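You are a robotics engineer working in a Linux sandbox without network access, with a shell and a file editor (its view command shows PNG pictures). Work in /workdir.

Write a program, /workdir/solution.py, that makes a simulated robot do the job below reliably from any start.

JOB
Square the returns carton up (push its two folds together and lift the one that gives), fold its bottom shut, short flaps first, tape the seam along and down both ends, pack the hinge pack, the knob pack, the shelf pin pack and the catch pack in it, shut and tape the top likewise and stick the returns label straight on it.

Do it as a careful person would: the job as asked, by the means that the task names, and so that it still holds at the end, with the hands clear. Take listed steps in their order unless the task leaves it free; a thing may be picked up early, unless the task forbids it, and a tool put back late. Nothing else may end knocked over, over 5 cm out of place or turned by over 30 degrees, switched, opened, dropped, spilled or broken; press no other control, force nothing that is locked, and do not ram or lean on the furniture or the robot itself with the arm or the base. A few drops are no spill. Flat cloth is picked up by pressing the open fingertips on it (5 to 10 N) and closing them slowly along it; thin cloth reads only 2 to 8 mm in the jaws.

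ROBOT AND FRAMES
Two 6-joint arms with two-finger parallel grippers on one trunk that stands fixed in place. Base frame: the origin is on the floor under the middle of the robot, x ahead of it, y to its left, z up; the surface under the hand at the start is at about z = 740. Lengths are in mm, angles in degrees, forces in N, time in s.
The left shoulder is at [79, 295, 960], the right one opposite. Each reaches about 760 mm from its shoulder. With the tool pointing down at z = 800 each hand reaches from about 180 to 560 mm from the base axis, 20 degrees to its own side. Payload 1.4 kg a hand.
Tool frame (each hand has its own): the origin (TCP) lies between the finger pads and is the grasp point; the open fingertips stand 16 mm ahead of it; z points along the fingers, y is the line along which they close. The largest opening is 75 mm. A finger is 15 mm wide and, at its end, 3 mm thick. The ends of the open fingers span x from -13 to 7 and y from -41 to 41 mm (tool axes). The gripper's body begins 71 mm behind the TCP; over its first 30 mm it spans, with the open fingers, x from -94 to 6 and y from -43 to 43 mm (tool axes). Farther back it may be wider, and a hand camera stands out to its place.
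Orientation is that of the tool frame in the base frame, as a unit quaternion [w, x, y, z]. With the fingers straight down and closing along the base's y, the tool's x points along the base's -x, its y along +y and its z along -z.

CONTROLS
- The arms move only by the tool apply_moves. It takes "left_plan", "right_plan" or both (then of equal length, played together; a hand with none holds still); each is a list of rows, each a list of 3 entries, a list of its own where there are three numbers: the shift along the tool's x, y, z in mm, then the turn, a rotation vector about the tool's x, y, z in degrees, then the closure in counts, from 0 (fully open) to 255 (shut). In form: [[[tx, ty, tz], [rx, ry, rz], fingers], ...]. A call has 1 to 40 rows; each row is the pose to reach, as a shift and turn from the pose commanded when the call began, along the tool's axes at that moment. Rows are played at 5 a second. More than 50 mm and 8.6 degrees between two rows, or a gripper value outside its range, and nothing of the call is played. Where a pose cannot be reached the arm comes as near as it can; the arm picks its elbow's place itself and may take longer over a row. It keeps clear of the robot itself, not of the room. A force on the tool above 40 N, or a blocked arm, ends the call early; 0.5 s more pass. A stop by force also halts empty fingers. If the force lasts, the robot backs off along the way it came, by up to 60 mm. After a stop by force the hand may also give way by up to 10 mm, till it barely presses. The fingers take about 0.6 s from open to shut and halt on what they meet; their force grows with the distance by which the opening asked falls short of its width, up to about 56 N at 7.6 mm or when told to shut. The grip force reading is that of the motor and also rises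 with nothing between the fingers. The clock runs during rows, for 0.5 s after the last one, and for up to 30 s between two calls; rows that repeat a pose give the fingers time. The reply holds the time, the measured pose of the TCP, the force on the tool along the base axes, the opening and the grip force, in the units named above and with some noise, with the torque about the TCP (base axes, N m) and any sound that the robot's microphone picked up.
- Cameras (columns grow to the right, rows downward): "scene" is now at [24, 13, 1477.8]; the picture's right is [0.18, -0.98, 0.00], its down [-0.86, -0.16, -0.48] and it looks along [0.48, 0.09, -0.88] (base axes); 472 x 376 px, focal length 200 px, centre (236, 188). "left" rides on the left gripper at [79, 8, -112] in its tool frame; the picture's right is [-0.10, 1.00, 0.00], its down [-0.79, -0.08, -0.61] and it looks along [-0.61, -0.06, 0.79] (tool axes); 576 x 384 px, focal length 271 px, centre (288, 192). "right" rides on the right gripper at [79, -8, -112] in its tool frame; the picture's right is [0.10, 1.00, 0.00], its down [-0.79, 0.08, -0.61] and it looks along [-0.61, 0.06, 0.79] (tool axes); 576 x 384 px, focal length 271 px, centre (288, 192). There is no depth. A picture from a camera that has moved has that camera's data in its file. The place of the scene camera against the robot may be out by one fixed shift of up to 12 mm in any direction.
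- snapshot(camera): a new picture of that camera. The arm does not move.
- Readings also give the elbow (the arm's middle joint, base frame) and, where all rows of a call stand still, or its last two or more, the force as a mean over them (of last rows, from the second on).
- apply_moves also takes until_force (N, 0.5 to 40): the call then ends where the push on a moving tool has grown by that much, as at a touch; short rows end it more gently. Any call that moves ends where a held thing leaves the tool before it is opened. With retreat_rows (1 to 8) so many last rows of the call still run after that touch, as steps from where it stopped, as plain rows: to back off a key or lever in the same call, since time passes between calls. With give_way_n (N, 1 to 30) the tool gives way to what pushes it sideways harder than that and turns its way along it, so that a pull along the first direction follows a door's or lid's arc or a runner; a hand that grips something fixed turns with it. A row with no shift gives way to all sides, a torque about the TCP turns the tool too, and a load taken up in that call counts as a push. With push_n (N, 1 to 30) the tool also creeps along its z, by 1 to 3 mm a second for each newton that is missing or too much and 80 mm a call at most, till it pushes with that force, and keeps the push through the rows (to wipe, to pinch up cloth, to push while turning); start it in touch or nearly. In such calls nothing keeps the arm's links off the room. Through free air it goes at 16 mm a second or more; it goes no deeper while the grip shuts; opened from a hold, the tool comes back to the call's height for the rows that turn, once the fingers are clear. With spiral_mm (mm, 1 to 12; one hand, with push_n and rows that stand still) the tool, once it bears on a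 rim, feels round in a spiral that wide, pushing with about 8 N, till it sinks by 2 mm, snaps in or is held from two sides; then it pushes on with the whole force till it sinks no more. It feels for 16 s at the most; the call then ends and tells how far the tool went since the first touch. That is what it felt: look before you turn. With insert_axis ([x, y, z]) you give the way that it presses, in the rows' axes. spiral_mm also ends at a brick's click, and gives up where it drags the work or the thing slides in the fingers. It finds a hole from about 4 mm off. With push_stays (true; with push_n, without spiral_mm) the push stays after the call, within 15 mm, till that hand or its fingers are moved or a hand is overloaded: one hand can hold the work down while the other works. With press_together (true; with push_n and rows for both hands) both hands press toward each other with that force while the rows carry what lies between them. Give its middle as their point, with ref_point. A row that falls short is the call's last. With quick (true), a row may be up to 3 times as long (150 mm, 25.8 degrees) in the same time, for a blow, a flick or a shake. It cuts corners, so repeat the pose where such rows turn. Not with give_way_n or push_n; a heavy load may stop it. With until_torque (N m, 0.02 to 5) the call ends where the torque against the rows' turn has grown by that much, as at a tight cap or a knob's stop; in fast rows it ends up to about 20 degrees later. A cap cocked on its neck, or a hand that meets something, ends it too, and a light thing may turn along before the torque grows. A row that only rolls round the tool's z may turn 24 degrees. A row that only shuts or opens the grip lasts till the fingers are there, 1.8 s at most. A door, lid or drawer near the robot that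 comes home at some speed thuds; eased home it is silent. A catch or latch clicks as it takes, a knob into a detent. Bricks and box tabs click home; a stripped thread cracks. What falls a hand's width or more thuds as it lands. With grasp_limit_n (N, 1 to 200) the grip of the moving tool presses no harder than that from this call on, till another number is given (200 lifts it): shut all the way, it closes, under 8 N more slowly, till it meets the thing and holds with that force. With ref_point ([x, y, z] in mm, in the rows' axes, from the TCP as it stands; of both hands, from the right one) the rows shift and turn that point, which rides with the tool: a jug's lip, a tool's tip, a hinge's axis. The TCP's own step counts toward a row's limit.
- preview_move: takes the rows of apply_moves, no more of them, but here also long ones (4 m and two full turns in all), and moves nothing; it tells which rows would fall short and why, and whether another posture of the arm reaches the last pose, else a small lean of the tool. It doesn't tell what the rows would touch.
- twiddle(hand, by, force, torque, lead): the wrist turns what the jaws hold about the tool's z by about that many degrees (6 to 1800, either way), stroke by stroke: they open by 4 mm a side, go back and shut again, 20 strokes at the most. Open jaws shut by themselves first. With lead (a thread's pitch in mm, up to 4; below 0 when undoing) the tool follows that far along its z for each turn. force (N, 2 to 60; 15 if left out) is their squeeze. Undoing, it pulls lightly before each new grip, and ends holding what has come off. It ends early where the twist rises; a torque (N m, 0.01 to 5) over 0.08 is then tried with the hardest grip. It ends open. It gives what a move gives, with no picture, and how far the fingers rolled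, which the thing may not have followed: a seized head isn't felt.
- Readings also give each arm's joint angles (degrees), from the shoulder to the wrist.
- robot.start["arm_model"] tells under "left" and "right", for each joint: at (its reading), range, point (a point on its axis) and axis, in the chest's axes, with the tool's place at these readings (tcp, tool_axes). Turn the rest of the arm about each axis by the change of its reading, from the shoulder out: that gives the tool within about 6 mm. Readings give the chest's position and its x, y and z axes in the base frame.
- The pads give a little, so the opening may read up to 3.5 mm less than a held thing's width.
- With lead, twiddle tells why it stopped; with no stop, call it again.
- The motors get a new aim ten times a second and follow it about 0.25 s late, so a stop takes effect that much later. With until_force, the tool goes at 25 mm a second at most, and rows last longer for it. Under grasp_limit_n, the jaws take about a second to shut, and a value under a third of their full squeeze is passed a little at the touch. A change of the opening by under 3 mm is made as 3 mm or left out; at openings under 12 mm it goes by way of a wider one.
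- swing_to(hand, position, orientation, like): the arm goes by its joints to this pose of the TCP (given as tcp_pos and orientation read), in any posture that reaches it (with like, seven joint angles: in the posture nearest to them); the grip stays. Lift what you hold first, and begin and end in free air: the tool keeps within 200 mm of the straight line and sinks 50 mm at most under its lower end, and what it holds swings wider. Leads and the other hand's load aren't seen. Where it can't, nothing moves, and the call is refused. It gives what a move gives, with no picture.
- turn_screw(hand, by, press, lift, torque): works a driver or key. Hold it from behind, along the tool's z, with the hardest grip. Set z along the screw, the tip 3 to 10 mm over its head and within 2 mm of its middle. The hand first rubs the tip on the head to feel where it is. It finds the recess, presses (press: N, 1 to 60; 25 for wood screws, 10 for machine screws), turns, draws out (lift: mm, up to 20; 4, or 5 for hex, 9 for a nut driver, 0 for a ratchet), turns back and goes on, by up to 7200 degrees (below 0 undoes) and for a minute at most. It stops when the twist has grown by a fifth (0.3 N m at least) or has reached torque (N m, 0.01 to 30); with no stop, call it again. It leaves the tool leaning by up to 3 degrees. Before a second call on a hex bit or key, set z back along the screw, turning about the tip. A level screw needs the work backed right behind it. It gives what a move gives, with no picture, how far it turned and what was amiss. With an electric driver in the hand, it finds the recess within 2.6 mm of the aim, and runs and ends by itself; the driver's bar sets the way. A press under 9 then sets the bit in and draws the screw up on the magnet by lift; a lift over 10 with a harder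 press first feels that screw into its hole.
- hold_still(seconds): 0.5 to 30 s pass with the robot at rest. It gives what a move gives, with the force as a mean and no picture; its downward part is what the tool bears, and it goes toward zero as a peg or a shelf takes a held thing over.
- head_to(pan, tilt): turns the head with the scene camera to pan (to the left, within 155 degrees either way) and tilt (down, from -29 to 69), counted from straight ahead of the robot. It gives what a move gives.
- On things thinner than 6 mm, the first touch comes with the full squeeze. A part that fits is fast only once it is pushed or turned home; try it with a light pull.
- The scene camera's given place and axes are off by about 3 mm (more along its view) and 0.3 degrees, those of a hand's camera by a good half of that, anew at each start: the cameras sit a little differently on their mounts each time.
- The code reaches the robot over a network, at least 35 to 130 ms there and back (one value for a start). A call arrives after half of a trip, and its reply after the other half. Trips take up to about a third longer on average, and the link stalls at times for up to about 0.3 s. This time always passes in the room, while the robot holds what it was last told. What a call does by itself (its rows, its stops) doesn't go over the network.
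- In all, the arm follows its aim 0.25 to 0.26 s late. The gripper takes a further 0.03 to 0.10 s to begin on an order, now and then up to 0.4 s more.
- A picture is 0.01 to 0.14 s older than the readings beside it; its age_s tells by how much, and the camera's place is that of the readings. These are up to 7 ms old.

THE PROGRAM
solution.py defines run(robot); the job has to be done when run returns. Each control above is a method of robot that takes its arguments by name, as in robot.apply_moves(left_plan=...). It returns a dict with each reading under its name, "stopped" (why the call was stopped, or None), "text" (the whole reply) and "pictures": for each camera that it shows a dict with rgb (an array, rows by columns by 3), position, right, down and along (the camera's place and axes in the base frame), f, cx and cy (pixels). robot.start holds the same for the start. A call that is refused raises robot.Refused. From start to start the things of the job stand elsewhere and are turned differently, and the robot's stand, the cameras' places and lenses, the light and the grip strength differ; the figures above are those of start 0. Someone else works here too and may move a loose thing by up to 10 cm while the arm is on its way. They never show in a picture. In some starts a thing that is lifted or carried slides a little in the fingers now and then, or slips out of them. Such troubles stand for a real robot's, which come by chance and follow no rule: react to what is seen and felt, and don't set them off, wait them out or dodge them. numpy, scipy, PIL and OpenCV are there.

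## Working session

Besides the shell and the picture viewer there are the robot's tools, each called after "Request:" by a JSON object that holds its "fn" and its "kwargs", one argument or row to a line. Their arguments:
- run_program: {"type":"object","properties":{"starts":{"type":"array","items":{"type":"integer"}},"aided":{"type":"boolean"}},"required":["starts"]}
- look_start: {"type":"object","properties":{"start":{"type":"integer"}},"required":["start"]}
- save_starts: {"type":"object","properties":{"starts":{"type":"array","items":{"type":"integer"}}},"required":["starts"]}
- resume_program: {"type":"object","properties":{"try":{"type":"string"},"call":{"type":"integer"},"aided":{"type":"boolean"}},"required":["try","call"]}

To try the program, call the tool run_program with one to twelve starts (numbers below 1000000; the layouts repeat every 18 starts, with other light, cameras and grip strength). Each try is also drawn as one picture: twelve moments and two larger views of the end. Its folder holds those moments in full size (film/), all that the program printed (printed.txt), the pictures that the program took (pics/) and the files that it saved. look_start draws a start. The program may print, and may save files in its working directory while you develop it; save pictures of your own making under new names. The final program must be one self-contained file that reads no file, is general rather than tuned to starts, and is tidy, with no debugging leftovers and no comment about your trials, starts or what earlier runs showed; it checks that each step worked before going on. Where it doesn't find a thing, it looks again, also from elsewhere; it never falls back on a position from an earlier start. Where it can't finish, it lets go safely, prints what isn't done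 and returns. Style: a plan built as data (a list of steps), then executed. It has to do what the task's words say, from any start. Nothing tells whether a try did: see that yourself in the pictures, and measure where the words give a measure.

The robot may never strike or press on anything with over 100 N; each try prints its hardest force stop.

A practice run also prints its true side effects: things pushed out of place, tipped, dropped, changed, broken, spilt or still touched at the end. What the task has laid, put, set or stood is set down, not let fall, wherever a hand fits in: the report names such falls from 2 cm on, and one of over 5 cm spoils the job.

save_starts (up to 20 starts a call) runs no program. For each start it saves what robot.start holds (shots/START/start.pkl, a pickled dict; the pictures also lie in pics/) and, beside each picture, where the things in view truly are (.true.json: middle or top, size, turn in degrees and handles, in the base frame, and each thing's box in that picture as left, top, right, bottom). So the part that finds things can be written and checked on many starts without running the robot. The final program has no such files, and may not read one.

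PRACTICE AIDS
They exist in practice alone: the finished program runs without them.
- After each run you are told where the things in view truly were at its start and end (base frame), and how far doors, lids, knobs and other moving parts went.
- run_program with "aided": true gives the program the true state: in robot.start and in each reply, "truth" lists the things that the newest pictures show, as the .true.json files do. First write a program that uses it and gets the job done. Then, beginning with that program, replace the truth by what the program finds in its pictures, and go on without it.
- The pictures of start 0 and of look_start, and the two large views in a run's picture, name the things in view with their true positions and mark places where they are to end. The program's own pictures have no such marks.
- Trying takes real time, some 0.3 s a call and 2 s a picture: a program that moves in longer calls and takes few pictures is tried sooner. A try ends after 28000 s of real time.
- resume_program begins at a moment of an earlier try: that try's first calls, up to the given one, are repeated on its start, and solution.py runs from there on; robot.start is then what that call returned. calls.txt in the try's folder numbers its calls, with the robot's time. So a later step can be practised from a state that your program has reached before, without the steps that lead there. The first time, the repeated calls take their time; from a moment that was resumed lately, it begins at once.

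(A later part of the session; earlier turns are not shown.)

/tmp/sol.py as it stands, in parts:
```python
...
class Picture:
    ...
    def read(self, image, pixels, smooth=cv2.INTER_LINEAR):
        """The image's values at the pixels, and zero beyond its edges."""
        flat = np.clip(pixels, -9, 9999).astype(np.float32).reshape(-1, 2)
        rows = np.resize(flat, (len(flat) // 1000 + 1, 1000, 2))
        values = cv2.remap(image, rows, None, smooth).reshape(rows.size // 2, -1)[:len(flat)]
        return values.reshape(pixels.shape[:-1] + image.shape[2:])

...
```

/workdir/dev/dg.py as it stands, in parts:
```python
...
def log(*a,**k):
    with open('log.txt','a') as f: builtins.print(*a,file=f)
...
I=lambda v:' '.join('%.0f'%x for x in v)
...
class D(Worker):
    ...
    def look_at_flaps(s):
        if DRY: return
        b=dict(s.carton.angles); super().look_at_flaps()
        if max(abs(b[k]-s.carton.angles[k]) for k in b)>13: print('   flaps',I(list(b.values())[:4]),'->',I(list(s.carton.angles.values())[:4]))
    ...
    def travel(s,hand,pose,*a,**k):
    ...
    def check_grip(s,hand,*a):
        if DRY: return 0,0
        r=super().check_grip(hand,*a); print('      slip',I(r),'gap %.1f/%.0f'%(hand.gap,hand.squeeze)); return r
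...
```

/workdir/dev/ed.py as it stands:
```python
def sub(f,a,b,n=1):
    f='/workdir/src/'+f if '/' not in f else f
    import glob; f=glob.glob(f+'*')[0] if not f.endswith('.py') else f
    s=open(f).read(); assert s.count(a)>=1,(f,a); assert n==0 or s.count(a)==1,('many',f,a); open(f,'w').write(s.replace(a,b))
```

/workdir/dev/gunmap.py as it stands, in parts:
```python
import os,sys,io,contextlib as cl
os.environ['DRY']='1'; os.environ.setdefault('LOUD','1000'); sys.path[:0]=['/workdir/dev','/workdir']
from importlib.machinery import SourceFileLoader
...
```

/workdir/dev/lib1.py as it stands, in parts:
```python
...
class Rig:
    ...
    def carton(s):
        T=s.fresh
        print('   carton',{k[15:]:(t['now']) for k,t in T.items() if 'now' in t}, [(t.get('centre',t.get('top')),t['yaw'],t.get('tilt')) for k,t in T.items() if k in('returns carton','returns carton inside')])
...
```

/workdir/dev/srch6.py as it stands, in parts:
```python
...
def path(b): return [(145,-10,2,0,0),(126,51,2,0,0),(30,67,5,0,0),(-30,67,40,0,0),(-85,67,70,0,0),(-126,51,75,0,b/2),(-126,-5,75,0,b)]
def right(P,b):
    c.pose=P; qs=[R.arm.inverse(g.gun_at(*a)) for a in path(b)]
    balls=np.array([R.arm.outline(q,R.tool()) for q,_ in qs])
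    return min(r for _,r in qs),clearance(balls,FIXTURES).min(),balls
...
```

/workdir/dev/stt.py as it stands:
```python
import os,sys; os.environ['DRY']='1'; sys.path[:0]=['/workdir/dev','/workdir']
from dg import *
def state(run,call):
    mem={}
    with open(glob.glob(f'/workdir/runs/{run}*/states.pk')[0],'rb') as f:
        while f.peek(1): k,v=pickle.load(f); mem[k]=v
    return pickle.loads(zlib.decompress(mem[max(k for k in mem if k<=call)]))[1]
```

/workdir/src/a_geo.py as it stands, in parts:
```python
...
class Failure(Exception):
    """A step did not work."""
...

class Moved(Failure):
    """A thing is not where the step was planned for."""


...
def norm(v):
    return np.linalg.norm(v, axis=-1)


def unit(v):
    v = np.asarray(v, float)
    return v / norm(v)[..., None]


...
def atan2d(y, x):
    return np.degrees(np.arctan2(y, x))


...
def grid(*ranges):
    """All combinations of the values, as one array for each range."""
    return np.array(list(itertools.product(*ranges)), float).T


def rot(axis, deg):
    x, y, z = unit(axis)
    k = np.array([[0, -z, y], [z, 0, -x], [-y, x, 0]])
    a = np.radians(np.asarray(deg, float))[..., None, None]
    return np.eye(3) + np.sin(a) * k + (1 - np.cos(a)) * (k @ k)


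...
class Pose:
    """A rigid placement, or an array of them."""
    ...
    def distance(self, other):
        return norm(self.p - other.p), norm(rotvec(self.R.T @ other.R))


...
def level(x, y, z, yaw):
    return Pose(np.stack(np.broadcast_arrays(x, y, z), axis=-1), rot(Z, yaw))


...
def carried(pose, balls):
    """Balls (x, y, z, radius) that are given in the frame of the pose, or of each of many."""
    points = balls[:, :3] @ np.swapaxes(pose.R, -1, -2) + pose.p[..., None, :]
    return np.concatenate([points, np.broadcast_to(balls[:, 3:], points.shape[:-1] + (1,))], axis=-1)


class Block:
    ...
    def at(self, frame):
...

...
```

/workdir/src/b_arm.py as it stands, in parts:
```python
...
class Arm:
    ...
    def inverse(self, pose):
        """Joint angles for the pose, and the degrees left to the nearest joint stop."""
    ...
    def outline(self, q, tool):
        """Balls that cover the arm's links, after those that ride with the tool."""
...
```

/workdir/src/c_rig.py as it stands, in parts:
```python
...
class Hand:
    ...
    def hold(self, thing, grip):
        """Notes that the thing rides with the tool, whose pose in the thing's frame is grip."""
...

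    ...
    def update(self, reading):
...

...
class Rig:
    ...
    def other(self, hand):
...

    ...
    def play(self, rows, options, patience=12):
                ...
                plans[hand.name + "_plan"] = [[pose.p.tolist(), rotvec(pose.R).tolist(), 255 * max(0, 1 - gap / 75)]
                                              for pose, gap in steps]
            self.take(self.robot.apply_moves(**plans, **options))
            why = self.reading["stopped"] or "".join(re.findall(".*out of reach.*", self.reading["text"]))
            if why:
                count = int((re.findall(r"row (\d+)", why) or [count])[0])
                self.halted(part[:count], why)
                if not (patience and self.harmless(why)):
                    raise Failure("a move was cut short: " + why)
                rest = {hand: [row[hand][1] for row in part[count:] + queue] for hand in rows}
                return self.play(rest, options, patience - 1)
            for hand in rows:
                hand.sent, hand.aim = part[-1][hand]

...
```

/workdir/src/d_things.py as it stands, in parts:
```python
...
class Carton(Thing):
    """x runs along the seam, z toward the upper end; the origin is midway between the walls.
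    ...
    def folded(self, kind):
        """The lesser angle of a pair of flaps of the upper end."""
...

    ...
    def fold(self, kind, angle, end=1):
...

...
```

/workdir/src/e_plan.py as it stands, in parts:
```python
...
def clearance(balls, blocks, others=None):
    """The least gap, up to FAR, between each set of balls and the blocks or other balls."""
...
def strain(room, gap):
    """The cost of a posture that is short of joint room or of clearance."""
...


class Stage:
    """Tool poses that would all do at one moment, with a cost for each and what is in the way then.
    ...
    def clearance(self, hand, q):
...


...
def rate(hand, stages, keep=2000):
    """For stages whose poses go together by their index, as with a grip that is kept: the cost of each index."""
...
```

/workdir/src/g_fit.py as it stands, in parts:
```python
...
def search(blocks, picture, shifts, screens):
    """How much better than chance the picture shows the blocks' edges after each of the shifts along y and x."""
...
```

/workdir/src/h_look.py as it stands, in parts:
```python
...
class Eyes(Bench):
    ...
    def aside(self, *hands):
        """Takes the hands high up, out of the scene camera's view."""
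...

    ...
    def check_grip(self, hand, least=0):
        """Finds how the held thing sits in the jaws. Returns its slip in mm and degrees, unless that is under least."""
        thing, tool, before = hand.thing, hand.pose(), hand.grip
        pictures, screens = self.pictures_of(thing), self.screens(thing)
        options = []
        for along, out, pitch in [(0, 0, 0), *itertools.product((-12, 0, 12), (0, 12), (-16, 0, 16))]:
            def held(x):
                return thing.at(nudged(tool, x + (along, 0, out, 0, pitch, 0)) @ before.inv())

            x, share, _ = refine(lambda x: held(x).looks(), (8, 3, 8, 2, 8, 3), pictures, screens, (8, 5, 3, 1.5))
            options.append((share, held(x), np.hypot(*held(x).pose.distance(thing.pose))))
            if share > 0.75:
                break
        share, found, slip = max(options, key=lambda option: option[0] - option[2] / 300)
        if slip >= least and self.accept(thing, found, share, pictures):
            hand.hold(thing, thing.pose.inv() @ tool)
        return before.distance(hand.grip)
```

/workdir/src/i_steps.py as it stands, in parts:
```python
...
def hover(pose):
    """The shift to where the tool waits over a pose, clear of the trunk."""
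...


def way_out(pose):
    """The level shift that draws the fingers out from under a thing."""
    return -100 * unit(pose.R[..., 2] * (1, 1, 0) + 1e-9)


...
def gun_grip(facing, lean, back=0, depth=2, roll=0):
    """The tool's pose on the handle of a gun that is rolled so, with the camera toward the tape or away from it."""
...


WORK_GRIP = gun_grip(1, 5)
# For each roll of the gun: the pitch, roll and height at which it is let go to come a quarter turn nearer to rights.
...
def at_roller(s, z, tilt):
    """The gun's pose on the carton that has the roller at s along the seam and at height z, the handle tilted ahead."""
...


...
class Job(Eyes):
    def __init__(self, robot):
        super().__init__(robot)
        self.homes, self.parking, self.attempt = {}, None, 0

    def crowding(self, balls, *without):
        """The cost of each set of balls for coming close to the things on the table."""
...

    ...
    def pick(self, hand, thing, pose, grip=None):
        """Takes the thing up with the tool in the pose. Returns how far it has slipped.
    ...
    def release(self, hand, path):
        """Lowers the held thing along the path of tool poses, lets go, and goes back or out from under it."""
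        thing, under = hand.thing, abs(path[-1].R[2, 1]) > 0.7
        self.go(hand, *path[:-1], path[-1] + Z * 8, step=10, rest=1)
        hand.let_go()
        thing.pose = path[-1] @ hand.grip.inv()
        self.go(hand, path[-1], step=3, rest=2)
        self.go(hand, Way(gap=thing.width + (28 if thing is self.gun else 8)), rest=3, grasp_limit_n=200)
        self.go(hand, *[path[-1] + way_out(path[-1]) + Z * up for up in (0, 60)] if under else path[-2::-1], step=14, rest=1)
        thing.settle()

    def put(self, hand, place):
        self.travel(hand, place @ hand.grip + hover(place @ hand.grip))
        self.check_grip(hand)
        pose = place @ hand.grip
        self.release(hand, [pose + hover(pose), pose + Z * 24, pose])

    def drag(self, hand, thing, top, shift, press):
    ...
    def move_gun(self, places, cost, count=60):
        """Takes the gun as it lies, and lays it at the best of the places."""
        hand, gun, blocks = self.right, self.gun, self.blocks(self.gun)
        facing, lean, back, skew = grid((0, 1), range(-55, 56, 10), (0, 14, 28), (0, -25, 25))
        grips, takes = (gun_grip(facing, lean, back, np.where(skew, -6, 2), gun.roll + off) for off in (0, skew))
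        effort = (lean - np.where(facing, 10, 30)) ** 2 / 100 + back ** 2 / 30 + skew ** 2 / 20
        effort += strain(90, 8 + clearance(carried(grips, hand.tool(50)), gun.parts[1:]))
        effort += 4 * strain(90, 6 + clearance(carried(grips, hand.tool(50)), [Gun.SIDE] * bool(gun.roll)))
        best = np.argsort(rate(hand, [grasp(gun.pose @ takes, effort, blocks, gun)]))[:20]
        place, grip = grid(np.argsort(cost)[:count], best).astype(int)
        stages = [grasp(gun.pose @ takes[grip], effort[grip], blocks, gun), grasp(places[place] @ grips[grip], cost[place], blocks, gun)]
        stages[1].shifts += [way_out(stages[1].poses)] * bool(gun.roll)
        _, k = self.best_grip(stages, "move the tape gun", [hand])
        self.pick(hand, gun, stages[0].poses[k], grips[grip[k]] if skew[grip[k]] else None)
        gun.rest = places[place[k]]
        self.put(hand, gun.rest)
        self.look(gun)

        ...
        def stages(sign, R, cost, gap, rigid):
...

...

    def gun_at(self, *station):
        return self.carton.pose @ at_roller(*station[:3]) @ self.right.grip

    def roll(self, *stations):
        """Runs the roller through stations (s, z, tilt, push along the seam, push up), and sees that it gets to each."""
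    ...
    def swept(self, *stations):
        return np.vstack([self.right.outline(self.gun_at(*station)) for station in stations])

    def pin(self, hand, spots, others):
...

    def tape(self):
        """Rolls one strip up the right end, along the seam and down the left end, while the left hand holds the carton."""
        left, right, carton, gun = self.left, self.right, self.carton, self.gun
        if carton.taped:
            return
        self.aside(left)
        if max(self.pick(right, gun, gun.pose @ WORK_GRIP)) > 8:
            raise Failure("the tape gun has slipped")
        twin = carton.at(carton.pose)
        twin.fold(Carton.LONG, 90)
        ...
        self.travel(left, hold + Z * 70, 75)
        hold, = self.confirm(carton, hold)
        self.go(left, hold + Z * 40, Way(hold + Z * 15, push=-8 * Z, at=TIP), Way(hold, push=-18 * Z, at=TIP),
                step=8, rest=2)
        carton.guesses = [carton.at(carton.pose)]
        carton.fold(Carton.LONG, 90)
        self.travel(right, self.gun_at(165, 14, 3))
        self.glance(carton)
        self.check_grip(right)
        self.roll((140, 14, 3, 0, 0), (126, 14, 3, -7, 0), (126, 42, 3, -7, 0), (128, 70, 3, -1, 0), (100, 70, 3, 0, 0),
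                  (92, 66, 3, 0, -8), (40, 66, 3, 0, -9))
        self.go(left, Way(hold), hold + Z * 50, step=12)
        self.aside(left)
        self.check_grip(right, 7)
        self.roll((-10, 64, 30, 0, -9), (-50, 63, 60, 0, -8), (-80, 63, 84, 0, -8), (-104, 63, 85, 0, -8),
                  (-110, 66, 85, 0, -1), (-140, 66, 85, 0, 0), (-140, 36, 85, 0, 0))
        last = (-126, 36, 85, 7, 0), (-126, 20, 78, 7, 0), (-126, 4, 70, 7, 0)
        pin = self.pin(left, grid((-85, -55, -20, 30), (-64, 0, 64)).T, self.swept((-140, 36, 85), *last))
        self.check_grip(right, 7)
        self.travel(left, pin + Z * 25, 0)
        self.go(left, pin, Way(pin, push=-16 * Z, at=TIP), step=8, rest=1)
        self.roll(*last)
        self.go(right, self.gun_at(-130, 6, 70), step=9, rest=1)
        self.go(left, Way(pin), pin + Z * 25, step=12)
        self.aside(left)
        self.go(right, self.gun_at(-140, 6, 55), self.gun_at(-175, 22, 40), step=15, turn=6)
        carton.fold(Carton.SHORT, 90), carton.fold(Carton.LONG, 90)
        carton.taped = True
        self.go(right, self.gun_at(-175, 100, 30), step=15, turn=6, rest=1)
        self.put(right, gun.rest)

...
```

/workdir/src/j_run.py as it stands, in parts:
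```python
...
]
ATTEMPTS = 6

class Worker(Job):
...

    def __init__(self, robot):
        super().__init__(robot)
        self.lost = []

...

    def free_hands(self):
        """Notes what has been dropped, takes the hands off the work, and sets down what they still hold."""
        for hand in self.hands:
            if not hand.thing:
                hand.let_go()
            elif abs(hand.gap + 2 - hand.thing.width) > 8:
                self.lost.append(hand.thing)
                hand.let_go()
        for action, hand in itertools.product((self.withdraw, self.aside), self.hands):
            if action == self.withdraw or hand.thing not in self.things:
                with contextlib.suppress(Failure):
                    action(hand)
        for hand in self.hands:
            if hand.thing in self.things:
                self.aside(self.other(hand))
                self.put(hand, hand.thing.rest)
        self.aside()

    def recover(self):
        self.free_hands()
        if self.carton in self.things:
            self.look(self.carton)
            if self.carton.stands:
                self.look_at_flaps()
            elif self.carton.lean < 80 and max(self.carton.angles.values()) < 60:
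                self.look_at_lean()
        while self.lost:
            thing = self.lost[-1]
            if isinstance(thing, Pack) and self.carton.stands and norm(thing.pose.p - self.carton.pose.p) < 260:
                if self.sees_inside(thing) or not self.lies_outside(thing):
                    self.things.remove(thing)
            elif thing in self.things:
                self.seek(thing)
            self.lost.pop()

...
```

```bash
cd /workdir; mkdir -p bak/src132 && cp src/*.py bak/src132/; cat > /tmp/e1.py <<'EOF'
import sys; sys.path.insert(0,'/workdir/dev')
from ed import sub
sub('a_','''class Moved(Failure):''','''class Crossed(Failure):
    """One arm has stopped short of the other."""


class Moved(Failure):''')
sub('c_','''raise Failure("a move was cut short: " + why)''','''raise (Crossed if "other arm" in why else Failure)("a move was cut short: " + why)''')
sub('h_','''        options = []
        for along, out, pitch in [(0, 0, 0), *itertools.product((-12, 0, 12), (0, 12), (-16, 0, 16))]:
''','''        options, slips = [], [(0, 0, 0), *itertools.product((-12, 0, 12), (0, 12), (-16, 0, 16))]
        slips += itertools.product((-50, -30, 30, 50, 70), (0,), (-16, 0, 16)) if thing is self.gun else ()
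        for along, out, pitch in slips:
''')
sub('i_','WORK_GRIP = gun_grip(1, 5)','WORK_GRIP = gun_grip(1, 0)')
sub('i_','''    """The level shift that draws the fingers out from under a thing."""
    return -100 * unit(pose.R[..., 2] * (1, 1, 0) + 1e-9)
''','''    """The level shift that draws the fingers out from under a thing, if one of them lies under it."""
    return -100 * unit(pose.R[..., 2] * (1, 1, 0) + 1e-9) * (np.abs(pose.R[..., 2, 1:2]) > 0.7)
''')
sub('i_','''        thing, under = hand.thing, abs(path[-1].R[2, 1]) > 0.7
''','''        thing, out = hand.thing, way_out(path[-1])
''')
sub('i_','''*[path[-1] + way_out(path[-1]) + Z * up for up in (0, 60)] if under else path[-2::-1]''','''*[path[-1] + out + Z * up for up in (0, 60)] if out.any() else path[-2::-1]''')
sub('i_','''    def put(self, hand, place):
        self.travel(hand, place @ hand.grip + hover(place @ hand.grip))
        self.check_grip(hand)
        pose = place @ hand.grip
        self.release(hand, [pose + hover(pose), pose + Z * 24, pose])
''','''    def landing(self, hand, place):
        """The tool's pose that sets the held thing down at the place, or beside it if a slip has left no room there."""
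        x, y, turn = grid((0, -20, 20), (0, -20, 20), (0, -12, 12, -25, 25, -40, 40))
        places = Pose(place.p + np.outer(x, X) + np.outer(y, Y), rot(Z, turn) @ place.R)
        poses = places @ hand.grip
        room = np.min([hand.arm.inverse(poses + shift)[1] for shift in (0, hover(poses), way_out(poses))], axis=0)
        cost = strain(room, FAR) + self.crowding(carried(places, hand.thing.at(Pose()).balls()))
        return poses[0 if room[0] > 3 else (cost + (x ** 2 + y ** 2) / 100 + turn ** 2 / 50).argmin()]

    def put(self, hand, place):
        pose = self.landing(hand, place)
        self.travel(hand, pose + hover(pose))
        self.check_grip(hand)
        pose = self.landing(hand, place)
        self.release(hand, [pose + hover(pose), pose + Z * 24, pose])

    def relax(self, hand):
        """Takes the push off, and opens empty fingers a little."""
        self.go(hand, Way(hand.pose(), hand.aim.gap if hand.thing else min(75, hand.gap + 16)), rest=2)

    def withdraw(self, hand):
        """Backs off the way that has most room."""
        now, (steep, ahead, side) = hand.aim.pose, grid(range(5), (0, -1, 1), (0, -1, 1))
        ways = unit(np.outer(steep ** 2 / 2, Z) - now.R[:, 2]) + 0.7 * (np.outer(ahead, X) + np.outer(side, Y))
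        blocks, others = self.blocks(*self.lost), self.other(hand).outline()
        cost = sum(rate(hand, [Stage(now + ways * far, steep + 8 * (ahead ** 2 + side ** 2), blocks, hand.aim.gap, others, leeway=15)])
                   for far in range(12, 61, 12))
        goal = now + ways[cost.argmin()] * 60
        if hand.arm.inverse(goal)[1] > 3:
            self.go(hand, goal, step=15, rest=1)
''')
sub('i_','''self.homes, self.parking, self.attempt = {}, None, 0''','''self.homes, self.parking, self.attempt, self.lost = {}, None, 0, []''')
sub('i_','''[way_out(stages[1].poses)] * bool(gun.roll)''','''[way_out(stages[1].poses)] * bool(gun.roll)''')
sub('i_','''    def gun_at(self, *station):
        return self.carton.pose @ at_roller(*station[:3]) @ self.right.grip
''','''    def gun_at(self, s, z, tilt):
        """The right hand's pose for a station, with the tilt eased where a joint is near its stop."""
        tilts = np.linspace(tilt, np.clip(tilt, 9, 70), 7)
        poses = self.carton.pose @ at_roller(s, z, tilts) @ self.right.grip
        return poses[(strain(self.right.arm.inverse(poses)[1], FAR) + (tilts - tilt) ** 2 / 12).argmin()]
''')
sub('i_','''        return np.vstack([self.right.outline(self.gun_at(*station)) for station in stations])
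''','''        """Balls round the right arm at the stations, with a wide berth for its wrist."""
        balls = np.array([self.right.outline(self.gun_at(*station)) for station in stations])
        balls[:, -4:, 3] += 5
        return balls.reshape(-1, 4)
''')
sub('i_','''        self.check_grip(right)
        self.roll((140, 14, 3, 0, 0), (126, 14, 3, -7, 0), (126, 42, 3, -7, 0),''','''        self.check_grip(right)
        if (np.array(right.grip.distance(WORK_GRIP)) > (15, 8)).any():
            raise Failure("the tape gun has slipped")
        self.roll((140, 14, 3, 0, 0), (126, 14, 3, -7, 0), (126, 37, 3, -7, 0),''')
sub('i_','''        last = (-126, 36, 85, 7, 0), (-126, 20, 78, 7, 0), (-126, 4, 70, 7, 0)
        pin = self.pin(left, grid((-85, -55, -20, 30), (-64, 0, 64)).T, self.swept((-140, 36, 85), *last))
        self.check_grip(right, 7)
        self.travel(left, pin + Z * 25, 0)
        self.go(left, pin, Way(pin, push=-16 * Z, at=TIP), step=8, rest=1)
        self.roll(*last)
        self.go(right, self.gun_at(-130, 6, 70), step=9, rest=1)
        self.go(left, Way(pin), pin + Z * 25, step=12)
        self.aside(left)
''','''        self.check_grip(right, 7)
        self.roll_down()
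''')
sub('i_','''    def tape(self):
''','''    def roll_down(self):
        """Presses the tape down the left end: firmly if the left hand has room to hold the carton, else lightly."""
        left, stations = self.left, ((-126, 36, 85), (-126, 20, 78), (-126, 4, 70))
        try:
            pin = self.pin(left, grid((-85, -55, -20, 30), (-64, 0, 64)).T, self.swept((-140, 36, 85), *stations))
            self.travel(left, pin + Z * 25, 0)
            self.go(left, pin, Way(pin, push=-16 * Z, at=TIP), step=8, rest=1)
            self.roll(*[(*station, 7, 0) for station in stations], (*stations[-1], 2, 0))
            self.go(left, Way(pin), pin + Z * 25, step=12)
        except (NoRoom, Crossed):
            self.relax(left)
            self.withdraw(left)
            self.aside(left)
            self.roll(*[(*station, 4, 0) for station in stations])
        self.aside(left)

    def tape(self):
''')
s=open('/workdir/src/j_run.py').read()
a=s.index('    def __init__(self, robot):'); b=s.index('    def free_hands')
s=s[:a]+s[b:]; open('/workdir/src/j_run.py','w').write(s)
sub('j_','''        for action, hand in itertools.product((self.withdraw, self.aside), self.hands):
            if action == self.withdraw or hand.thing not in self.things:
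                with contextlib.suppress(Failure):
                    action(hand)
        for hand in self.hands:
            if hand.thing in self.things:
                self.aside(self.other(hand))
                self.put(hand, hand.thing.rest)
''','''        laden = [hand for hand in self.hands if hand.thing in self.things]
        empty = [hand for hand in self.hands if hand not in laden]
        for action, hands in ((self.relax, self.hands), (self.withdraw, empty), (self.aside, empty), (self.withdraw, laden)):
            for hand in hands:
                with contextlib.suppress(Failure):
                    action(hand)
        for hand in laden:
            self.aside(self.other(hand))
            self.put(hand, hand.thing.rest)
''')
sub('j_','''            if self.carton.stands:
                self.look_at_flaps()
            elif self.carton.lean < 80''','''            if self.carton.stands and self.carton.folded(Carton.LONG) < 40:
                self.look_at_flaps()
            elif not self.carton.stands and self.carton.lean < 80''')
sub('j_','ATTEMPTS = 6','ATTEMPTS = 10')
EOF
python3 /tmp/e1.py; grep -n "def placed" -A6 src/a_geo.py; sed -n '/look 28[0-9]/,/STOP 29/p' runs/132_start92/log.txt | cut -c1-200 | tail -12
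```

```text
147:def placed(point, where, R):
148-    """The pose with orientation R that has its own point at where."""
149-    return Pose(np.asarray(where, float) - spin(R, point), R)
150-
151-
152-def level(x, y, z, yaw):
153-    return Pose(np.stack(np.broadcast_arrays(x, y, z), axis=-1), rot(Z, yaw))
   look 281 sr 0.71 tape g 427 -666 769 y173 ERR -2 3 2|-178 24 0 tilt176 moved 5 4
   look 286 sr 0.77 tape g 429 -678 793 y174 ERR -3 3 0|154 -15 7 tilt155 moved 25 5
      slip 18 5 gap 21.6/50
   look 289 sr 0.77 tape g 349 -589 850 y141 ERR 1 3 -4|92 -57 -19 tilt107 moved 8 5
      slip 1 5 gap 21.6/50
  !! room right -61.3
[293] r p=455 -566 778 e=0 0 0|0 0 0 F=1 -1 -2 g=50/0 q=-16 94 16 85 158 9
    STOP 293 stopped in row 8 (right hand): the arm was blocked (forearm on something outside); the commanded pose is now the measured one
```

```bash
cd /workdir; sed -i 's/balls\[:, -4:, 3\] += 5/balls[:, -4:, 3] += 8/' src/i_steps.py; cat > /tmp/an2.py <<'EOF'
import sys,re,glob; sys.path.insert(0,'/workdir/dev')
from stt import *
import i_steps
st=((-126, 36, 85), (-126, 20, 78), (-126, 4, 70))
for run in sorted(glob.glob('/workdir/runs/132*')):
    L=open(run+'/log.txt').read()
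    for m in re.finditer(r'STEP (5|12) tape the (\w+) (\d+)',L):
        nxt=re.search(r'look (\d+) sl \S+ carton',L[m.end():])
        S=state(run.split('/')[-1],int(nxt.group(1))+1); g=Job.__new__(Job); vars(g).update(S)
        R,Lh=g.right,g.left; g.carton.fold(1,90); o=f'{run[-2:]} {m.group(2)[:3]} {I(g.carton.pose.p)} {g.carton.pose.yaw:.0f}'
        for lean in (5,0,-5):
            R.hold(g.gun,gun_grip(1,lean))
            try: pin=g.pin(Lh,grid((-85, -55, -20, 30), (-64, 0, 64)).T,g.swept((-140,36,85),*st))
            except NoRoom: o+=' | NOROOM'; continue
            b=Lh.outline(pin,0); gs=[]
            for s in ((-140,36,85),)+st:
                r=R.outline(g.gun_at(*s)); d=norm(b[:,None,:3]-r[:,:3])-b[:,None,3]-r[:,3]; gs.append((d[:,-4:].min(),d[:,-16:-4].min(),d[:,:-16].min()))
            tl=[atan2d(G.R[2,1],G.R[0,1]) for s in ((165,14,3),(126,14,3),(-140,36,85)) for G in [g.carton.pose.inv()@g.gun_at(*s)@R.grip.inv()]]
            o+=f' | gaps {I(np.min(gs,axis=0))} spot {I((g.carton.pose.inv()@(pin@TIP))[:2])} rm {Lh.arm.inverse(pin)[1]:.0f} t {I(tl)}'
        print(o)
EOF
python3 /tmp/an2.py
```

```text
68 bot 439 -126 872 -84 | gaps 54 25 15 spot -85 -64 rm 47 t 3 3 85 | gaps 45 25 15 spot -85 -64 rm 47 t 3 3 85 | gaps 40 26 15 spot -85 -64 rm 47 t 3 3 85
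68 top 431 -152 793 -85 | gaps 32 24 13 spot -20 0 rm 41 t 3 3 85 | gaps 33 27 17 spot -55 64 rm 30 t 3 3 85 | gaps 34 29 26 spot -55 64 rm 24 t 3 3 85
72 bot 441 -108 872 -82 | gaps 57 26 17 spot -85 -64 rm 49 t 3 3 85 | gaps 56 27 17 spot -85 -64 rm 49 t 3 3 85 | gaps 37 29 32 spot -55 -64 rm 38 t 3 3 85
72 top 440 -142 793 -85 | gaps 31 36 17 spot -20 64 rm 28 t 3 3 85 | gaps 33 30 17 spot -55 64 rm 30 t 3 3 85 | gaps 41 31 17 spot -55 64 rm 30 t 3 3 85
75 bot 404 -181 873 -88 | gaps 23 15 4 spot -55 -64 rm 50 t 3 3 85 | gaps 24 14 3 spot -55 -64 rm 48 t 3 3 85 | gaps 23 22 4 spot -55 -64 rm 50 t 3 3 85
75 top 393 -159 794 -93 | gaps 41 20 16 spot -20 64 rm 31 t 3 4 85 | gaps 39 20 17 spot -20 64 rm 31 t 3 5 85 | gaps 44 21 17 spot -20 64 rm 31 t 3 6 85
82 bot 430 -121 872 -82 | gaps 48 26 15 spot -85 -64 rm 48 t 3 3 85 | gaps 45 26 15 spot -85 -64 rm 48 t 3 3 85 | gaps 39 27 15 spot -85 -64 rm 48 t 3 3 85
82 top 441 -139 793 -86 | gaps 33 25 23 spot -20 0 rm 34 t 3 3 85 | gaps 34 31 17 spot -55 64 rm 26 t 3 3 85 | gaps 46 24 18 spot -55 64 rm 31 t 3 3 85
91 bot 444 -157 872 -89 | gaps 35 19 12 spot -85 -64 rm 66 t 3 3 85 | gaps 35 26 10 spot -55 -64 rm 54 t 3 3 85 | gaps 34 27 10 spot -55 -64 rm 54 t 3 3 85
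91 top 430 -181 793 -85 | gaps 25 29 9 spot -85 64 rm 23 t 3 3 85 | gaps 28 60 9 spot -85 64 rm 29 t 3 3 85 | gaps 33 61 11 spot -85 64 rm 24 t 3 3 85
92 bot 421 -130 871 -85 | gaps 47 33 17 spot -55 -64 rm 53 t 3 3 85 | gaps 43 33 17 spot -55 -64 rm 53 t 3 3 85 | gaps 36 23 15 spot -85 -64 rm 48 t 3 3 85
92 top 433 -154 792 -90 | gaps 31 29 17 spot -20 64 rm 31 t 3 3 85 | gaps 32 21 17 spot -55 64 rm 22 t 3 3 85 | gaps 30 29 17 spot -20 64 rm 31 t 3 3 85
94 bot 449 -118 872 -83 | gaps 56 28 15 spot -85 -64 rm 47 t 3 3 85 | gaps 47 29 15 spot -85 -64 rm 47 t 3 3 85 | gaps 42 29 15 spot -85 -64 rm 47 t 3 3 85
94 top 449 -146 793 -85 | gaps 32 34 17 spot -20 64 rm 28 t 3 3 85 | gaps 33 27 17 spot -55 64 rm 26 t 3 3 85 | gaps 38 28 17 spot -55 64 rm 26 t 3 3 85
96 bot 444 -121 873 -88 | gaps 36 26 23 spot -55 -64 rm 33 t 3 3 80 | gaps 34 32 18 spot -55 0 rm 40 t 3 3 85 | gaps 33 25 23 spot -55 -64 rm 33 t 3 3 85
96 top 443 -143 793 -84 | gaps 43 23 24 spot -20 64 rm 42 t 3 3 85 | gaps 33 31 17 spot -55 64 rm 30 t 3 3 85 | gaps 42 31 17 spot -55 64 rm 30 t 3 3 85
```

```bash
cd /workdir; cat > /tmp/an3.py <<'EOF'
import sys,re,glob; sys.path.insert(0,'/workdir/dev')
from stt import *
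for c in (287,290):
    S=state('132_start92',c); g=Job.__new__(Job); vars(g).update(S); R=g.right
    place=g.gun.rest; p=g.landing(R,place); p0=place@R.grip
    for q in (p0,p): print(I(q.p),I((q@R.grip.inv()).distance(place)),[round(float(R.arm.inverse(q+s)[1])) for s in (0,hover(q),way_out(q)/2,way_out(q))])
EOF
python3 /tmp/an3.py; ./mk - 0 0 99; time LOUD=60 W=330 ./drall
```

```text
424 -627 787 0 0 [21, 21, 21, 4]
424 -627 787 0 0 [21, 21, 21, 4]
424 -627 787 0 0 [13, 15, -25, -61]
432 -610 787 0 12 [20, 20, 19, 20]

 0 park_gun 350 -660 20 slide 410 -210 -90 stand_up 430 -120 -86 park_gun 350 -660 769 20 turn_over  DRAG catch pack 513 266 757 -> 473 286 757 shift 55 440 -140 -86 park_gun 350 -660 20 shift 55 440 -140 795 -86 END 408 1016 done 
 1 park_gun 350 -660 20 slide 390 -260 -90  grip l stand the carton up: cost 64 room 11 13 25 35 51 32 31 29 27 21 clear 6 7 22 10 7 7 7 7 7 40 stand_up 430 -150 -90 park_gun 350 -660 20  plan l turn the carton: cost 64 room 19 17 15 14 13 13 13 4 8 7 7 clear 7 14 15 15 15 15 15 6 5 7 6 turn_over shift 55 430 -180 -86 park_gun 3
 2 park_gun 350 -660 20 slide 400 -200 -90 stand_up 430 -120 -86 park_gun 350 -660 769 20 turn_over shift 55 440 -140 -90 park_gun 350 -660 769 20 shift 55 440 -140 795 -90 END 406 1025 done 
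 3 park_gun 350 -660 20 slide 380 -260 -94 stand_up 400 -180 -90 park_gun 350 -660 769 20 turn_over shift 55 390 -160 -94 park_gun 350 -660 769 20 shift 55 390 -160 795 -94  !! room right 0.3  !! room right -0.2  !! room right -1.3  !! room right -2.7 tape the top: the tape gun is stuck  !! room right -1.9  NOWAY from 409 -276 1
 4 park_gun 350 -660 20 slide 410 -230 -90 stand_up 430 -120 -86 park_gun 350 -660 769 20 turn_over shift 55 440 -140 -86 park_gun 350 -660 769 20 shift 55 440 -140 795 -86 END 406 1028 done 
 5 park_gun 350 -660 20 slide 393 -177 -90  grip l stand the carton up: cost 65 room 10 14 17 25 47 39 38 36 30 10 clear 6 11 28 17 14 14 14 13 12 40 stand_up 430 -120 -86 park_gun 350 -660 20 turn_over shift 55 440 -140 -86 park_gun 350 -660 769 20 shift 55 440 -140 795 -86 END 399 1002 done 
 6 park_gun 350 -660 20 slide 410 -200 -94 stand_up 430 -130 -86 park_gun 350 -660 769 20 turn_over shift 55 440 -140 -86 park_gun 350 -660 769 20 shift 55 440 -140 795 -86 END 405 1016 done 
 7 park_gun 350 -660 20 slide 410 -220 -90 stand_up 420 -150 -86 park_gun 350 -660 769 20 turn_over shift 55 440 -160 -86 park_gun 350 -660 769 20 shift 55 440 -160 795 -86 END 404 1016 done 
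 8 park_gun 350 -660 20 slide 410 -200 -94 stand_up 430 -120 -86 park_gun 350 -660 769 20 turn_over shift 55 440 -140 -86 park_gun 350 -660 769 20 shift 55 440 -140 795 -86 END 406 1019 done 
 9 park_gun 350 -660 20 slide 410 -240 -94 stand_up 400 -140 -78 park_gun 350 -660 769 20 turn_over  DRAG shelf pin pack 564 -10 755 -> 524 -30 755 shift 55 440 -140 -86 park_gun 350 -660 20 shift 55 440 -140 795 -86 END 419 1048 done 
 10 park_gun 350 -660 20 slide 410 -200 -94 stand_up 430 -120 -86 park_gun 350 -660 769 20 turn_over  grip l move the hinge pack: cost 71 room 51 46 42 38 24 21 18 15 clear 5 13 28 45 41 45 45 45  DRAG knob pack 196 262 759 -> 266 222 759  DRAG shelf pin pack 373 201 755 -> 323 201 755 shift 55 440 -140 -90 park_gun 350 -660 20 
 11 park_gun 350 -660 20 slide 410 -200 -94 stand_up 430 -120 -86 park_gun 350 -660 769 20 turn_over shift 55 440 -140 -86 park_gun 350 -660 769 20 shift 55 440 -140 795 -86 END 406 1021 done 
 12 park_gun 350 -660 20 slide 410 -200 -94 stand_up 430 -120 -86 park_gun 350 -660 769 20 turn_over shift 55 440 -140 -86 park_gun 350 -660 769 20 shift 55 440 -140 795 -86 END 406 1019 done 
 13 park_gun 350 -660 20 slide 410 -196 -92 stand_up 430 -120 -86 park_gun 350 -660 769 20 turn_over shift 55 440 -140 -86 park_gun 350 -660 769 20 shift 55 440 -140 795 -86 END 414 1047 done 
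 14 park_gun 350 -660 20 slide 410 -200 -94 stand_up 430 -120 -86 park_gun 350 -660 769 20 turn_over  DRAG shelf pin pack 447 179 755 -> 407 159 755 shift 55 440 -140 -86 park_gun 350 -660 20 shift 55 440 -140 795 -86 END 410 1030 done 
 15 park_gun 350 -660 20 slide 420 -220 -98 stand_up 430 -120 -86 park_gun 350 -660 769 20 turn_over shift 55 440 -140 -86 park_gun 350 -660 769 20 shift 55 440 -140 795 -86 END 395 992 done 
 16 park_gun 350 -660 20 slide 400 -240 -90 stand_up 430 -140 -90 park_gun 350 -660 769 20 turn_over  DRAG catch pack 385 91 757 -> 345 71 757 shift 55 440 -160 -86 park_gun 350 -660 20 shift 55 440 -160 795 -86 END 409 1028 done 
 17 park_gun 350 -660 20 slide 410 -240 -90 stand_up 430 -140 -86 park_gun 350 -660 769 20 turn_over shift 55 440 -150 -86 park_gun 350 -660 769 20 shift 55 440 -150 795 -86 END 397 1005 done 
real	4m57.483s
user	9m30.964s
sys	0m3.523s
```

```bash
cd /workdir; cat dr | head -40; cat > /tmp/an4.py <<'EOF'
import sys,re,glob; sys.path.insert(0,'/workdir/dev')
from stt import *
S=state('132_start75',760); g=Job.__new__(Job); vars(g).update(S); R=g.right
print(I(g.carton.pose.p),g.carton.pose.yaw, 'leaflet',I(g.leaflet.pose.p),g.leaflet.pose.yaw)
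for P in (level(390,-160,795,-94),level(390,-160,795,-86),level(390,-140,795,-86),level(390,-190,795,-86),level(400,-190,795,-90)):
  print(I(P.p),P.yaw,'crowd',g.crowding(carried(P[None], box((0, 15, 40 - 55 / 2), (260, 220, 80 + 55)).balls(30)), g.carton))
  for lean in (0,5):
    G=gun_grip(1,lean); R.hold(g.gun,G)
    print('  ',lean,[[round(float(R.arm.inverse(P@at_roller(s,z,t)@G)[1])) for t in (3,6,9)] for s,z in((165,14),(126,14),(126,37),(128,70),(92,66),(40,66))],I(R.arm.inverse(P@at_roller(126,14,3)@G)[0]), 'end',[round(float(R.arm.inverse(P@at_roller(-140,36,t)@G)[1])) for t in (85,77,70)],'clear',[round(float(clearance(R.outline(P@at_roller(*s)@G),g.blocks(g.carton,g.table)))) for s in ((165,14,3),(-80,63,84),(-140,36,85),(-175,22,40))])
EOF
python3 /tmp/an4.py; grep -A12 "layout 3" /tmp/dA.txt | tail -9 | cut -c1-200
```

```text
#!/usr/bin/env python3
# dry run of solution.py: perfect tracking; prints reach warnings
import os,sys,pickle,tempfile
os.environ['DRY']='1'; sys.path[:0]=['/workdir/dev','/workdir']
from dg import *
import lay
LEAF={6:(819,-231,-90),13:(757,-68,-89)}
class Dry:
    class Refused(Exception): pass
    def __init__(s,n=5):
        s.n=n; s.start=pickle.load(open(f'/workdir/shots/{n}/start.pkl','rb')); T={**lay.load(n),**pickle.load(open(f'/workdir/sv/{n}/truth.pk','rb'))}
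        if 'carton leaflet' not in T: T['carton leaflet']=dict(name='carton leaflet',centre=(*LEAF[n][:2],873),yaw=LEAF[n][2])
        s.start['truth']=list(T.values()); s.r=dict(s.start); s.r['text']=''; s.r['stopped']=None; s.r['truth']=None; s.width={h:0 for h in HANDS}
        s.cmd={h:Arm(h).forward(np.delete(np.array(s.r[h+'_joint angles']),2)) for h in HANDS}
    def set(s,h): s.r[h.name+'_joint angles']=list(np.insert(h.q,2,0)); s.r[h.name+'_finger_gap']=h.gap; s.cmd[h.name]=h.sent
    def apply_moves(s,**kw):
        for h in HANDS:
            if h+'_plan' in kw:
                p,r,c=kw[h+'_plan'][-1]; s.cmd[h]=s.cmd[h]@Pose(p,from_rotvec(r)); n=len(kw[h+'_plan'])
                s.r[h+'_joint angles']=list(np.insert(Arm(h).inverse(s.cmd[h])[0],2,0)); s.r[h+'_finger_gap']=max(s.width[h],round(75*(1-c/255),1))
        s.r['clock']+=n/5+.6
        return dict(s.r)
    def hold_still(s,**kw): return dict(s.r)
    head_to=snapshot=hold_still
if __name__=='__main__':
    import solution
    os.chdir(tempfile.mkdtemp())
    for n in sys.argv[1:] or [5]: print('#### layout',n); solution.run(Dry(int(n)))
393 -159 794 -93.13746189051396 leaflet 631 -208 873 -91.63694662505851
390 -160 795 -94.0 crowd [2.4]
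   0 [[5, 5, 5], [5, 5, 6], [10, 10, 10], [16, 17, 17], [16, 17, 17], [19, 20, 21]] 2 -36 170 -43 96 -3 end [14, 14, 15] clear [40, 25, 8, 40]
   5 [[10, 10, 10], [10, 10, 10], [14, 15, 15], [21, 22, 22], [21, 22, 22], [24, 25, 26]] 2 -38 165 -31 96 -3 end [9, 10, 10] clear [40, 32, 10, 40]
390 -160 795 -86.0 crowd [21.8]
   0 [[10, 9, 9], [8, 8, 8], [12, 12, 12], [19, 19, 18], [17, 18, 18], [19, 19, 20]] -6 -27 167 -49 80 -3 end [17, 18, 18] clear [40, -9, -23, 40]
   5 [[14, 13, 13], [12, 12, 12], [17, 17, 17], [23, 23, 23], [22, 23, 23], [23, 24, 25]] -5 -30 163 -36 81 -4 end [12, 13, 14] clear [40, -3, -19, 40]
390 -140 795 -86.0 crowd [19.6]
   0 [[9, 9, 8], [8, 8, 8], [12, 12, 12], [19, 19, 19], [18, 18, 19], [20, 21, 21]] 1 -27 167 -49 87 -3 end [17, 17, 18] clear [40, -8, -24, 40]
   5 [[13, 13, 13], [12, 12, 12], [17, 17, 17], [23, 23, 23], [23, 23, 23], [25, 25, 26]] 1 -30 163 -36 87 -3 end [12, 13, 13] clear [40, -2, -20, 40]
390 -190 795 -86.0 crowd [25.2]
   0 [[12, 11, 10], [9, 9, 8], [13, 13, 12], [19, 19, 19], [17, 17, 17], [17, 18, 18]] -15 -25 166 -50 71 -3 end [18, 19, 19] clear [40, -10, -23, 40]
   5 [[16, 15, 14], [13, 13, 12], [18, 17, 17], [24, 24, 23], [22, 22, 22], [22, 23, 23]] -14 -28 162 -37 72 -5 end [13, 14, 15] clear [40, -5, -18, 40]
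400 -190 795 -90.0 crowd [31.4]
   0 [[10, 10, 9], [8, 8, 8], [13, 12, 12], [19, 19, 19], [18, 18, 18], [18, 19, 20]] -12 -26 167 -49 78 -3 end [18, 18, 19] clear [40, 15, 3, 40]
   5 [[15, 14, 13], [13, 13, 12], [17, 17, 17], [24, 24, 23], [22, 23, 23], [23, 24, 25]] -11 -29 162 -37 79 -4 end [13, 13, 14] clear [40, 21, 7, 40]
  !! room right -2.7
tape the top: the tape gun is stuck
  !! room right -1.9
   NOWAY from 409 -276 1076 room 16 {'tape g': -5}
   NOWAY to 294 -300 1303 room 28 {}
   NOWAY from 409 -276 1076 room 16 {'tape g': -5}
   NOWAY to 294 -300 1303 room 28 {}
take the hands away: no free way for the right hand
END 322 814 NOT DONE tape the top
```

```bash
cd /workdir; cat > /tmp/e2.py <<'EOF'
import sys; sys.path.insert(0,'/workdir/dev')
from ed import sub
sub('i_','WORK_GRIP = gun_grip(1, 0)','WORK_GRIP = gun_grip(1, 5)')
sub('i_','''def at_roller(s, z, tilt):''','''def at_roller(s, z, tilt, skew=0):''')
sub('i_','''rot(Y, -tilt) @ np.column_stack([-Z, X, -Y]))
''','''rot(Y, -tilt) @ np.column_stack([-Z, X, -Y]) @ rot(Y, skew))


# The stations of the roller that ask most of the arm.
EXTREMES = (165, 14, 3), (126, 65, 3), (-10, 64, 30), (-80, 63, 84), (-140, 36, 85), (-126, 4, 70), (-175, 22, 40)
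''')
sub('i_','''        stations = (165, 14, 3), (126, 65, 3), (-10, 64, 30), (-80, 63, 84), (-140, 36, 85), (-126, 4, 70), (-175, 22, 40)
''','')
sub('i_','''leeway=8) for station in stations]
        return places[rate''','''leeway=8) for station in EXTREMES]
        return places[rate''')
sub('i_','''        """The right hand's pose for a station, with the tilt eased where a joint is near its stop."""
        tilts = np.linspace(tilt, np.clip(tilt, 9, 70), 7)
        poses = self.carton.pose @ at_roller(s, z, tilts) @ self.right.grip
        return poses[(strain(self.right.arm.inverse(poses)[1], FAR) + (tilts - tilt) ** 2 / 12).argmin()]
''','''        """The right hand's pose for a station. Lying low, the gun may go a little askew to spare the wrist."""
        skew = np.arange(-14, 15) * (tilt > 45)
        poses = self.carton.pose @ at_roller(s, z, tilt, skew) @ self.right.grip
        return poses[(strain(self.right.arm.inverse(poses)[1], FAR) + skew ** 2 / 10).argmin()]

    def taping_grip(self):
        """The grip on the gun that keeps the joints farthest from their stops."""
        grips = gun_grip(1, np.arange(-6, 9))
        poses = [self.gun.pose, self.gun.pose + Z * 60] + [self.carton.pose @ at_roller(*station) for station in EXTREMES]
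        return grips[np.min([self.right.arm.inverse(pose @ grips)[1] for pose in poses], axis=0).argmax()]
''')
sub('i_','''        if max(self.pick(right, gun, gun.pose @ WORK_GRIP)) > 8:''','''        grip = self.taping_grip()
        if max(self.pick(right, gun, gun.pose @ grip)) > 8:''')
sub('i_','''right.grip.distance(WORK_GRIP))''','''right.grip.distance(grip))''')
EOF
python3 /tmp/e2.py; cat > /tmp/an5.py <<'EOF'
import sys,re,glob; sys.path.insert(0,'/workdir/dev')
from stt import *
for run in sorted(glob.glob('/workdir/runs/132*')):
    L=open(run+'/log.txt').read()
    for m in re.finditer(r'STEP (5|12) tape the (\w+) (\d+)',L):
        nxt=re.search(r'look (\d+) sl \S+ carton',L[m.end():])
        S=state(run.split('/')[-1],int(nxt.group(1))+1); g=Job.__new__(Job); vars(g).update(S)
        R=g.right; g.gun.pose=g.gun.rest; G=g.taping_grip(); lean=atan2d(G.R[0,2],-G.R[2,2])
        o=f'{run[-2:]} {m.group(2)[:3]} lean {lean:.0f} pick {R.arm.inverse(g.gun.pose@G)[1]:.0f} {R.arm.inverse(g.gun.pose@G+Z*60)[1]:.0f}'
        for sl in (0,10):
            R.hold(g.gun,gun_grip(1,lean+sl)); o+=' | '+I([R.arm.inverse(g.gun_at(*s))[1] for s in EXTREMES])
        print(o)
EOF
python3 /tmp/an5.py; LOUD=60 W=330 ./drall 3 1 16 9
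```

```text
68 bot lean 1 pick 22 22 | 32 42 43 24 21 23 26 | 42 52 38 16 14 15 21
68 top lean 3 pick 24 24 | 18 25 40 21 18 20 23 | 27 35 37 14 12 13 20
72 bot lean 1 pick 22 22 | 34 43 43 25 22 24 26 | 43 54 39 16 14 16 22
72 top lean 2 pick 22 22 | 20 27 42 24 21 22 25 | 28 36 39 15 13 15 21
75 bot lean -2 pick 21 21 | 24 34 41 24 21 22 24 | 34 44 36 15 13 14 19
75 top lean 5 pick 24 24 | 10 20 28 14 12 13 15 | 20 31 27 7 6 6 14
82 bot lean 0 pick 22 22 | 30 40 43 25 22 24 26 | 40 51 39 16 14 16 21
82 top lean 2 pick 23 23 | 19 26 41 22 20 21 24 | 27 35 37 14 13 14 20
91 bot lean 0 pick 22 22 | 30 40 42 25 22 23 25 | 40 50 37 16 14 15 20
91 top lean 2 pick 23 23 | 20 26 35 23 21 23 26 | 28 35 41 15 13 15 21
92 bot lean -2 pick 22 22 | 26 36 40 25 22 23 25 | 35 46 35 16 14 15 19
92 top lean 3 pick 25 25 | 16 24 37 19 17 18 21 | 25 34 34 13 11 12 18
94 bot lean 1 pick 22 22 | 34 44 45 26 23 25 27 | 44 54 40 16 15 16 23
94 top lean 2 pick 22 22 | 22 28 43 24 21 23 26 | 30 37 40 15 14 15 22
96 bot lean -1 pick 22 22 | 29 39 39 24 22 23 24 | 38 50 35 15 14 15 19
96 top lean 2 pick 23 23 | 21 27 42 24 21 23 25 | 29 37 39 15 14 15 21

 3 park_gun 350 -660 20 slide 380 -260 -94 stand_up 400 -180 -90 park_gun 350 -660 769 20 turn_over shift 55 390 -160 -94 park_gun 350 -660 769 20 shift 55 390 -160 795 -94 END 396 989 done 
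 1 park_gun 350 -660 20 slide 390 -260 -90  grip l stand the carton up: cost 62 room 16 18 28 35 53 38 38 36 33 20 clear 5 8 23 12 8 8 8 8 8 40 stand_up 430 -160 -86 park_gun 350 -660 20  plan l turn the carton: cost 63 room 23 13 15 16 15 14 11 3 9 7 7 clear 4 9 14 14 14 14 14 8 7 7 6 turn_over shift 55 430 -180 -86 park_gun 35
 16 park_gun 350 -660 20 slide 400 -240 -90 stand_up 430 -150 -86 park_gun 350 -660 769 20 turn_over  DRAG catch pack 385 91 757 -> 345 71 757 shift 55 430 -160 -86 park_gun 350 -660 20 shift 55 430 -160 795 -86 END 409 1028 done 
 9 park_gun 350 -660 20 slide 410 -240 -94 stand_up 400 -140 -78 park_gun 350 -660 769 20 turn_over  DRAG shelf pin pack 564 -10 755 -> 524 -30 755 shift 55 440 -140 -86 park_gun 350 -660 20 shift 55 440 -140 795 -86 END 419 1048 done 
```

```bash
cd /workdir; ./mk - 0 0 99; cat solution.py
```

```text
import sys; sys.path.insert(0,'/workdir/dev')
from dg import *
def run(robot):
    g=D(robot); L,R=g.hands; g.watching=False; g.cheat=False
    
    
    steps(g,0,99)
    
    away(g)
```

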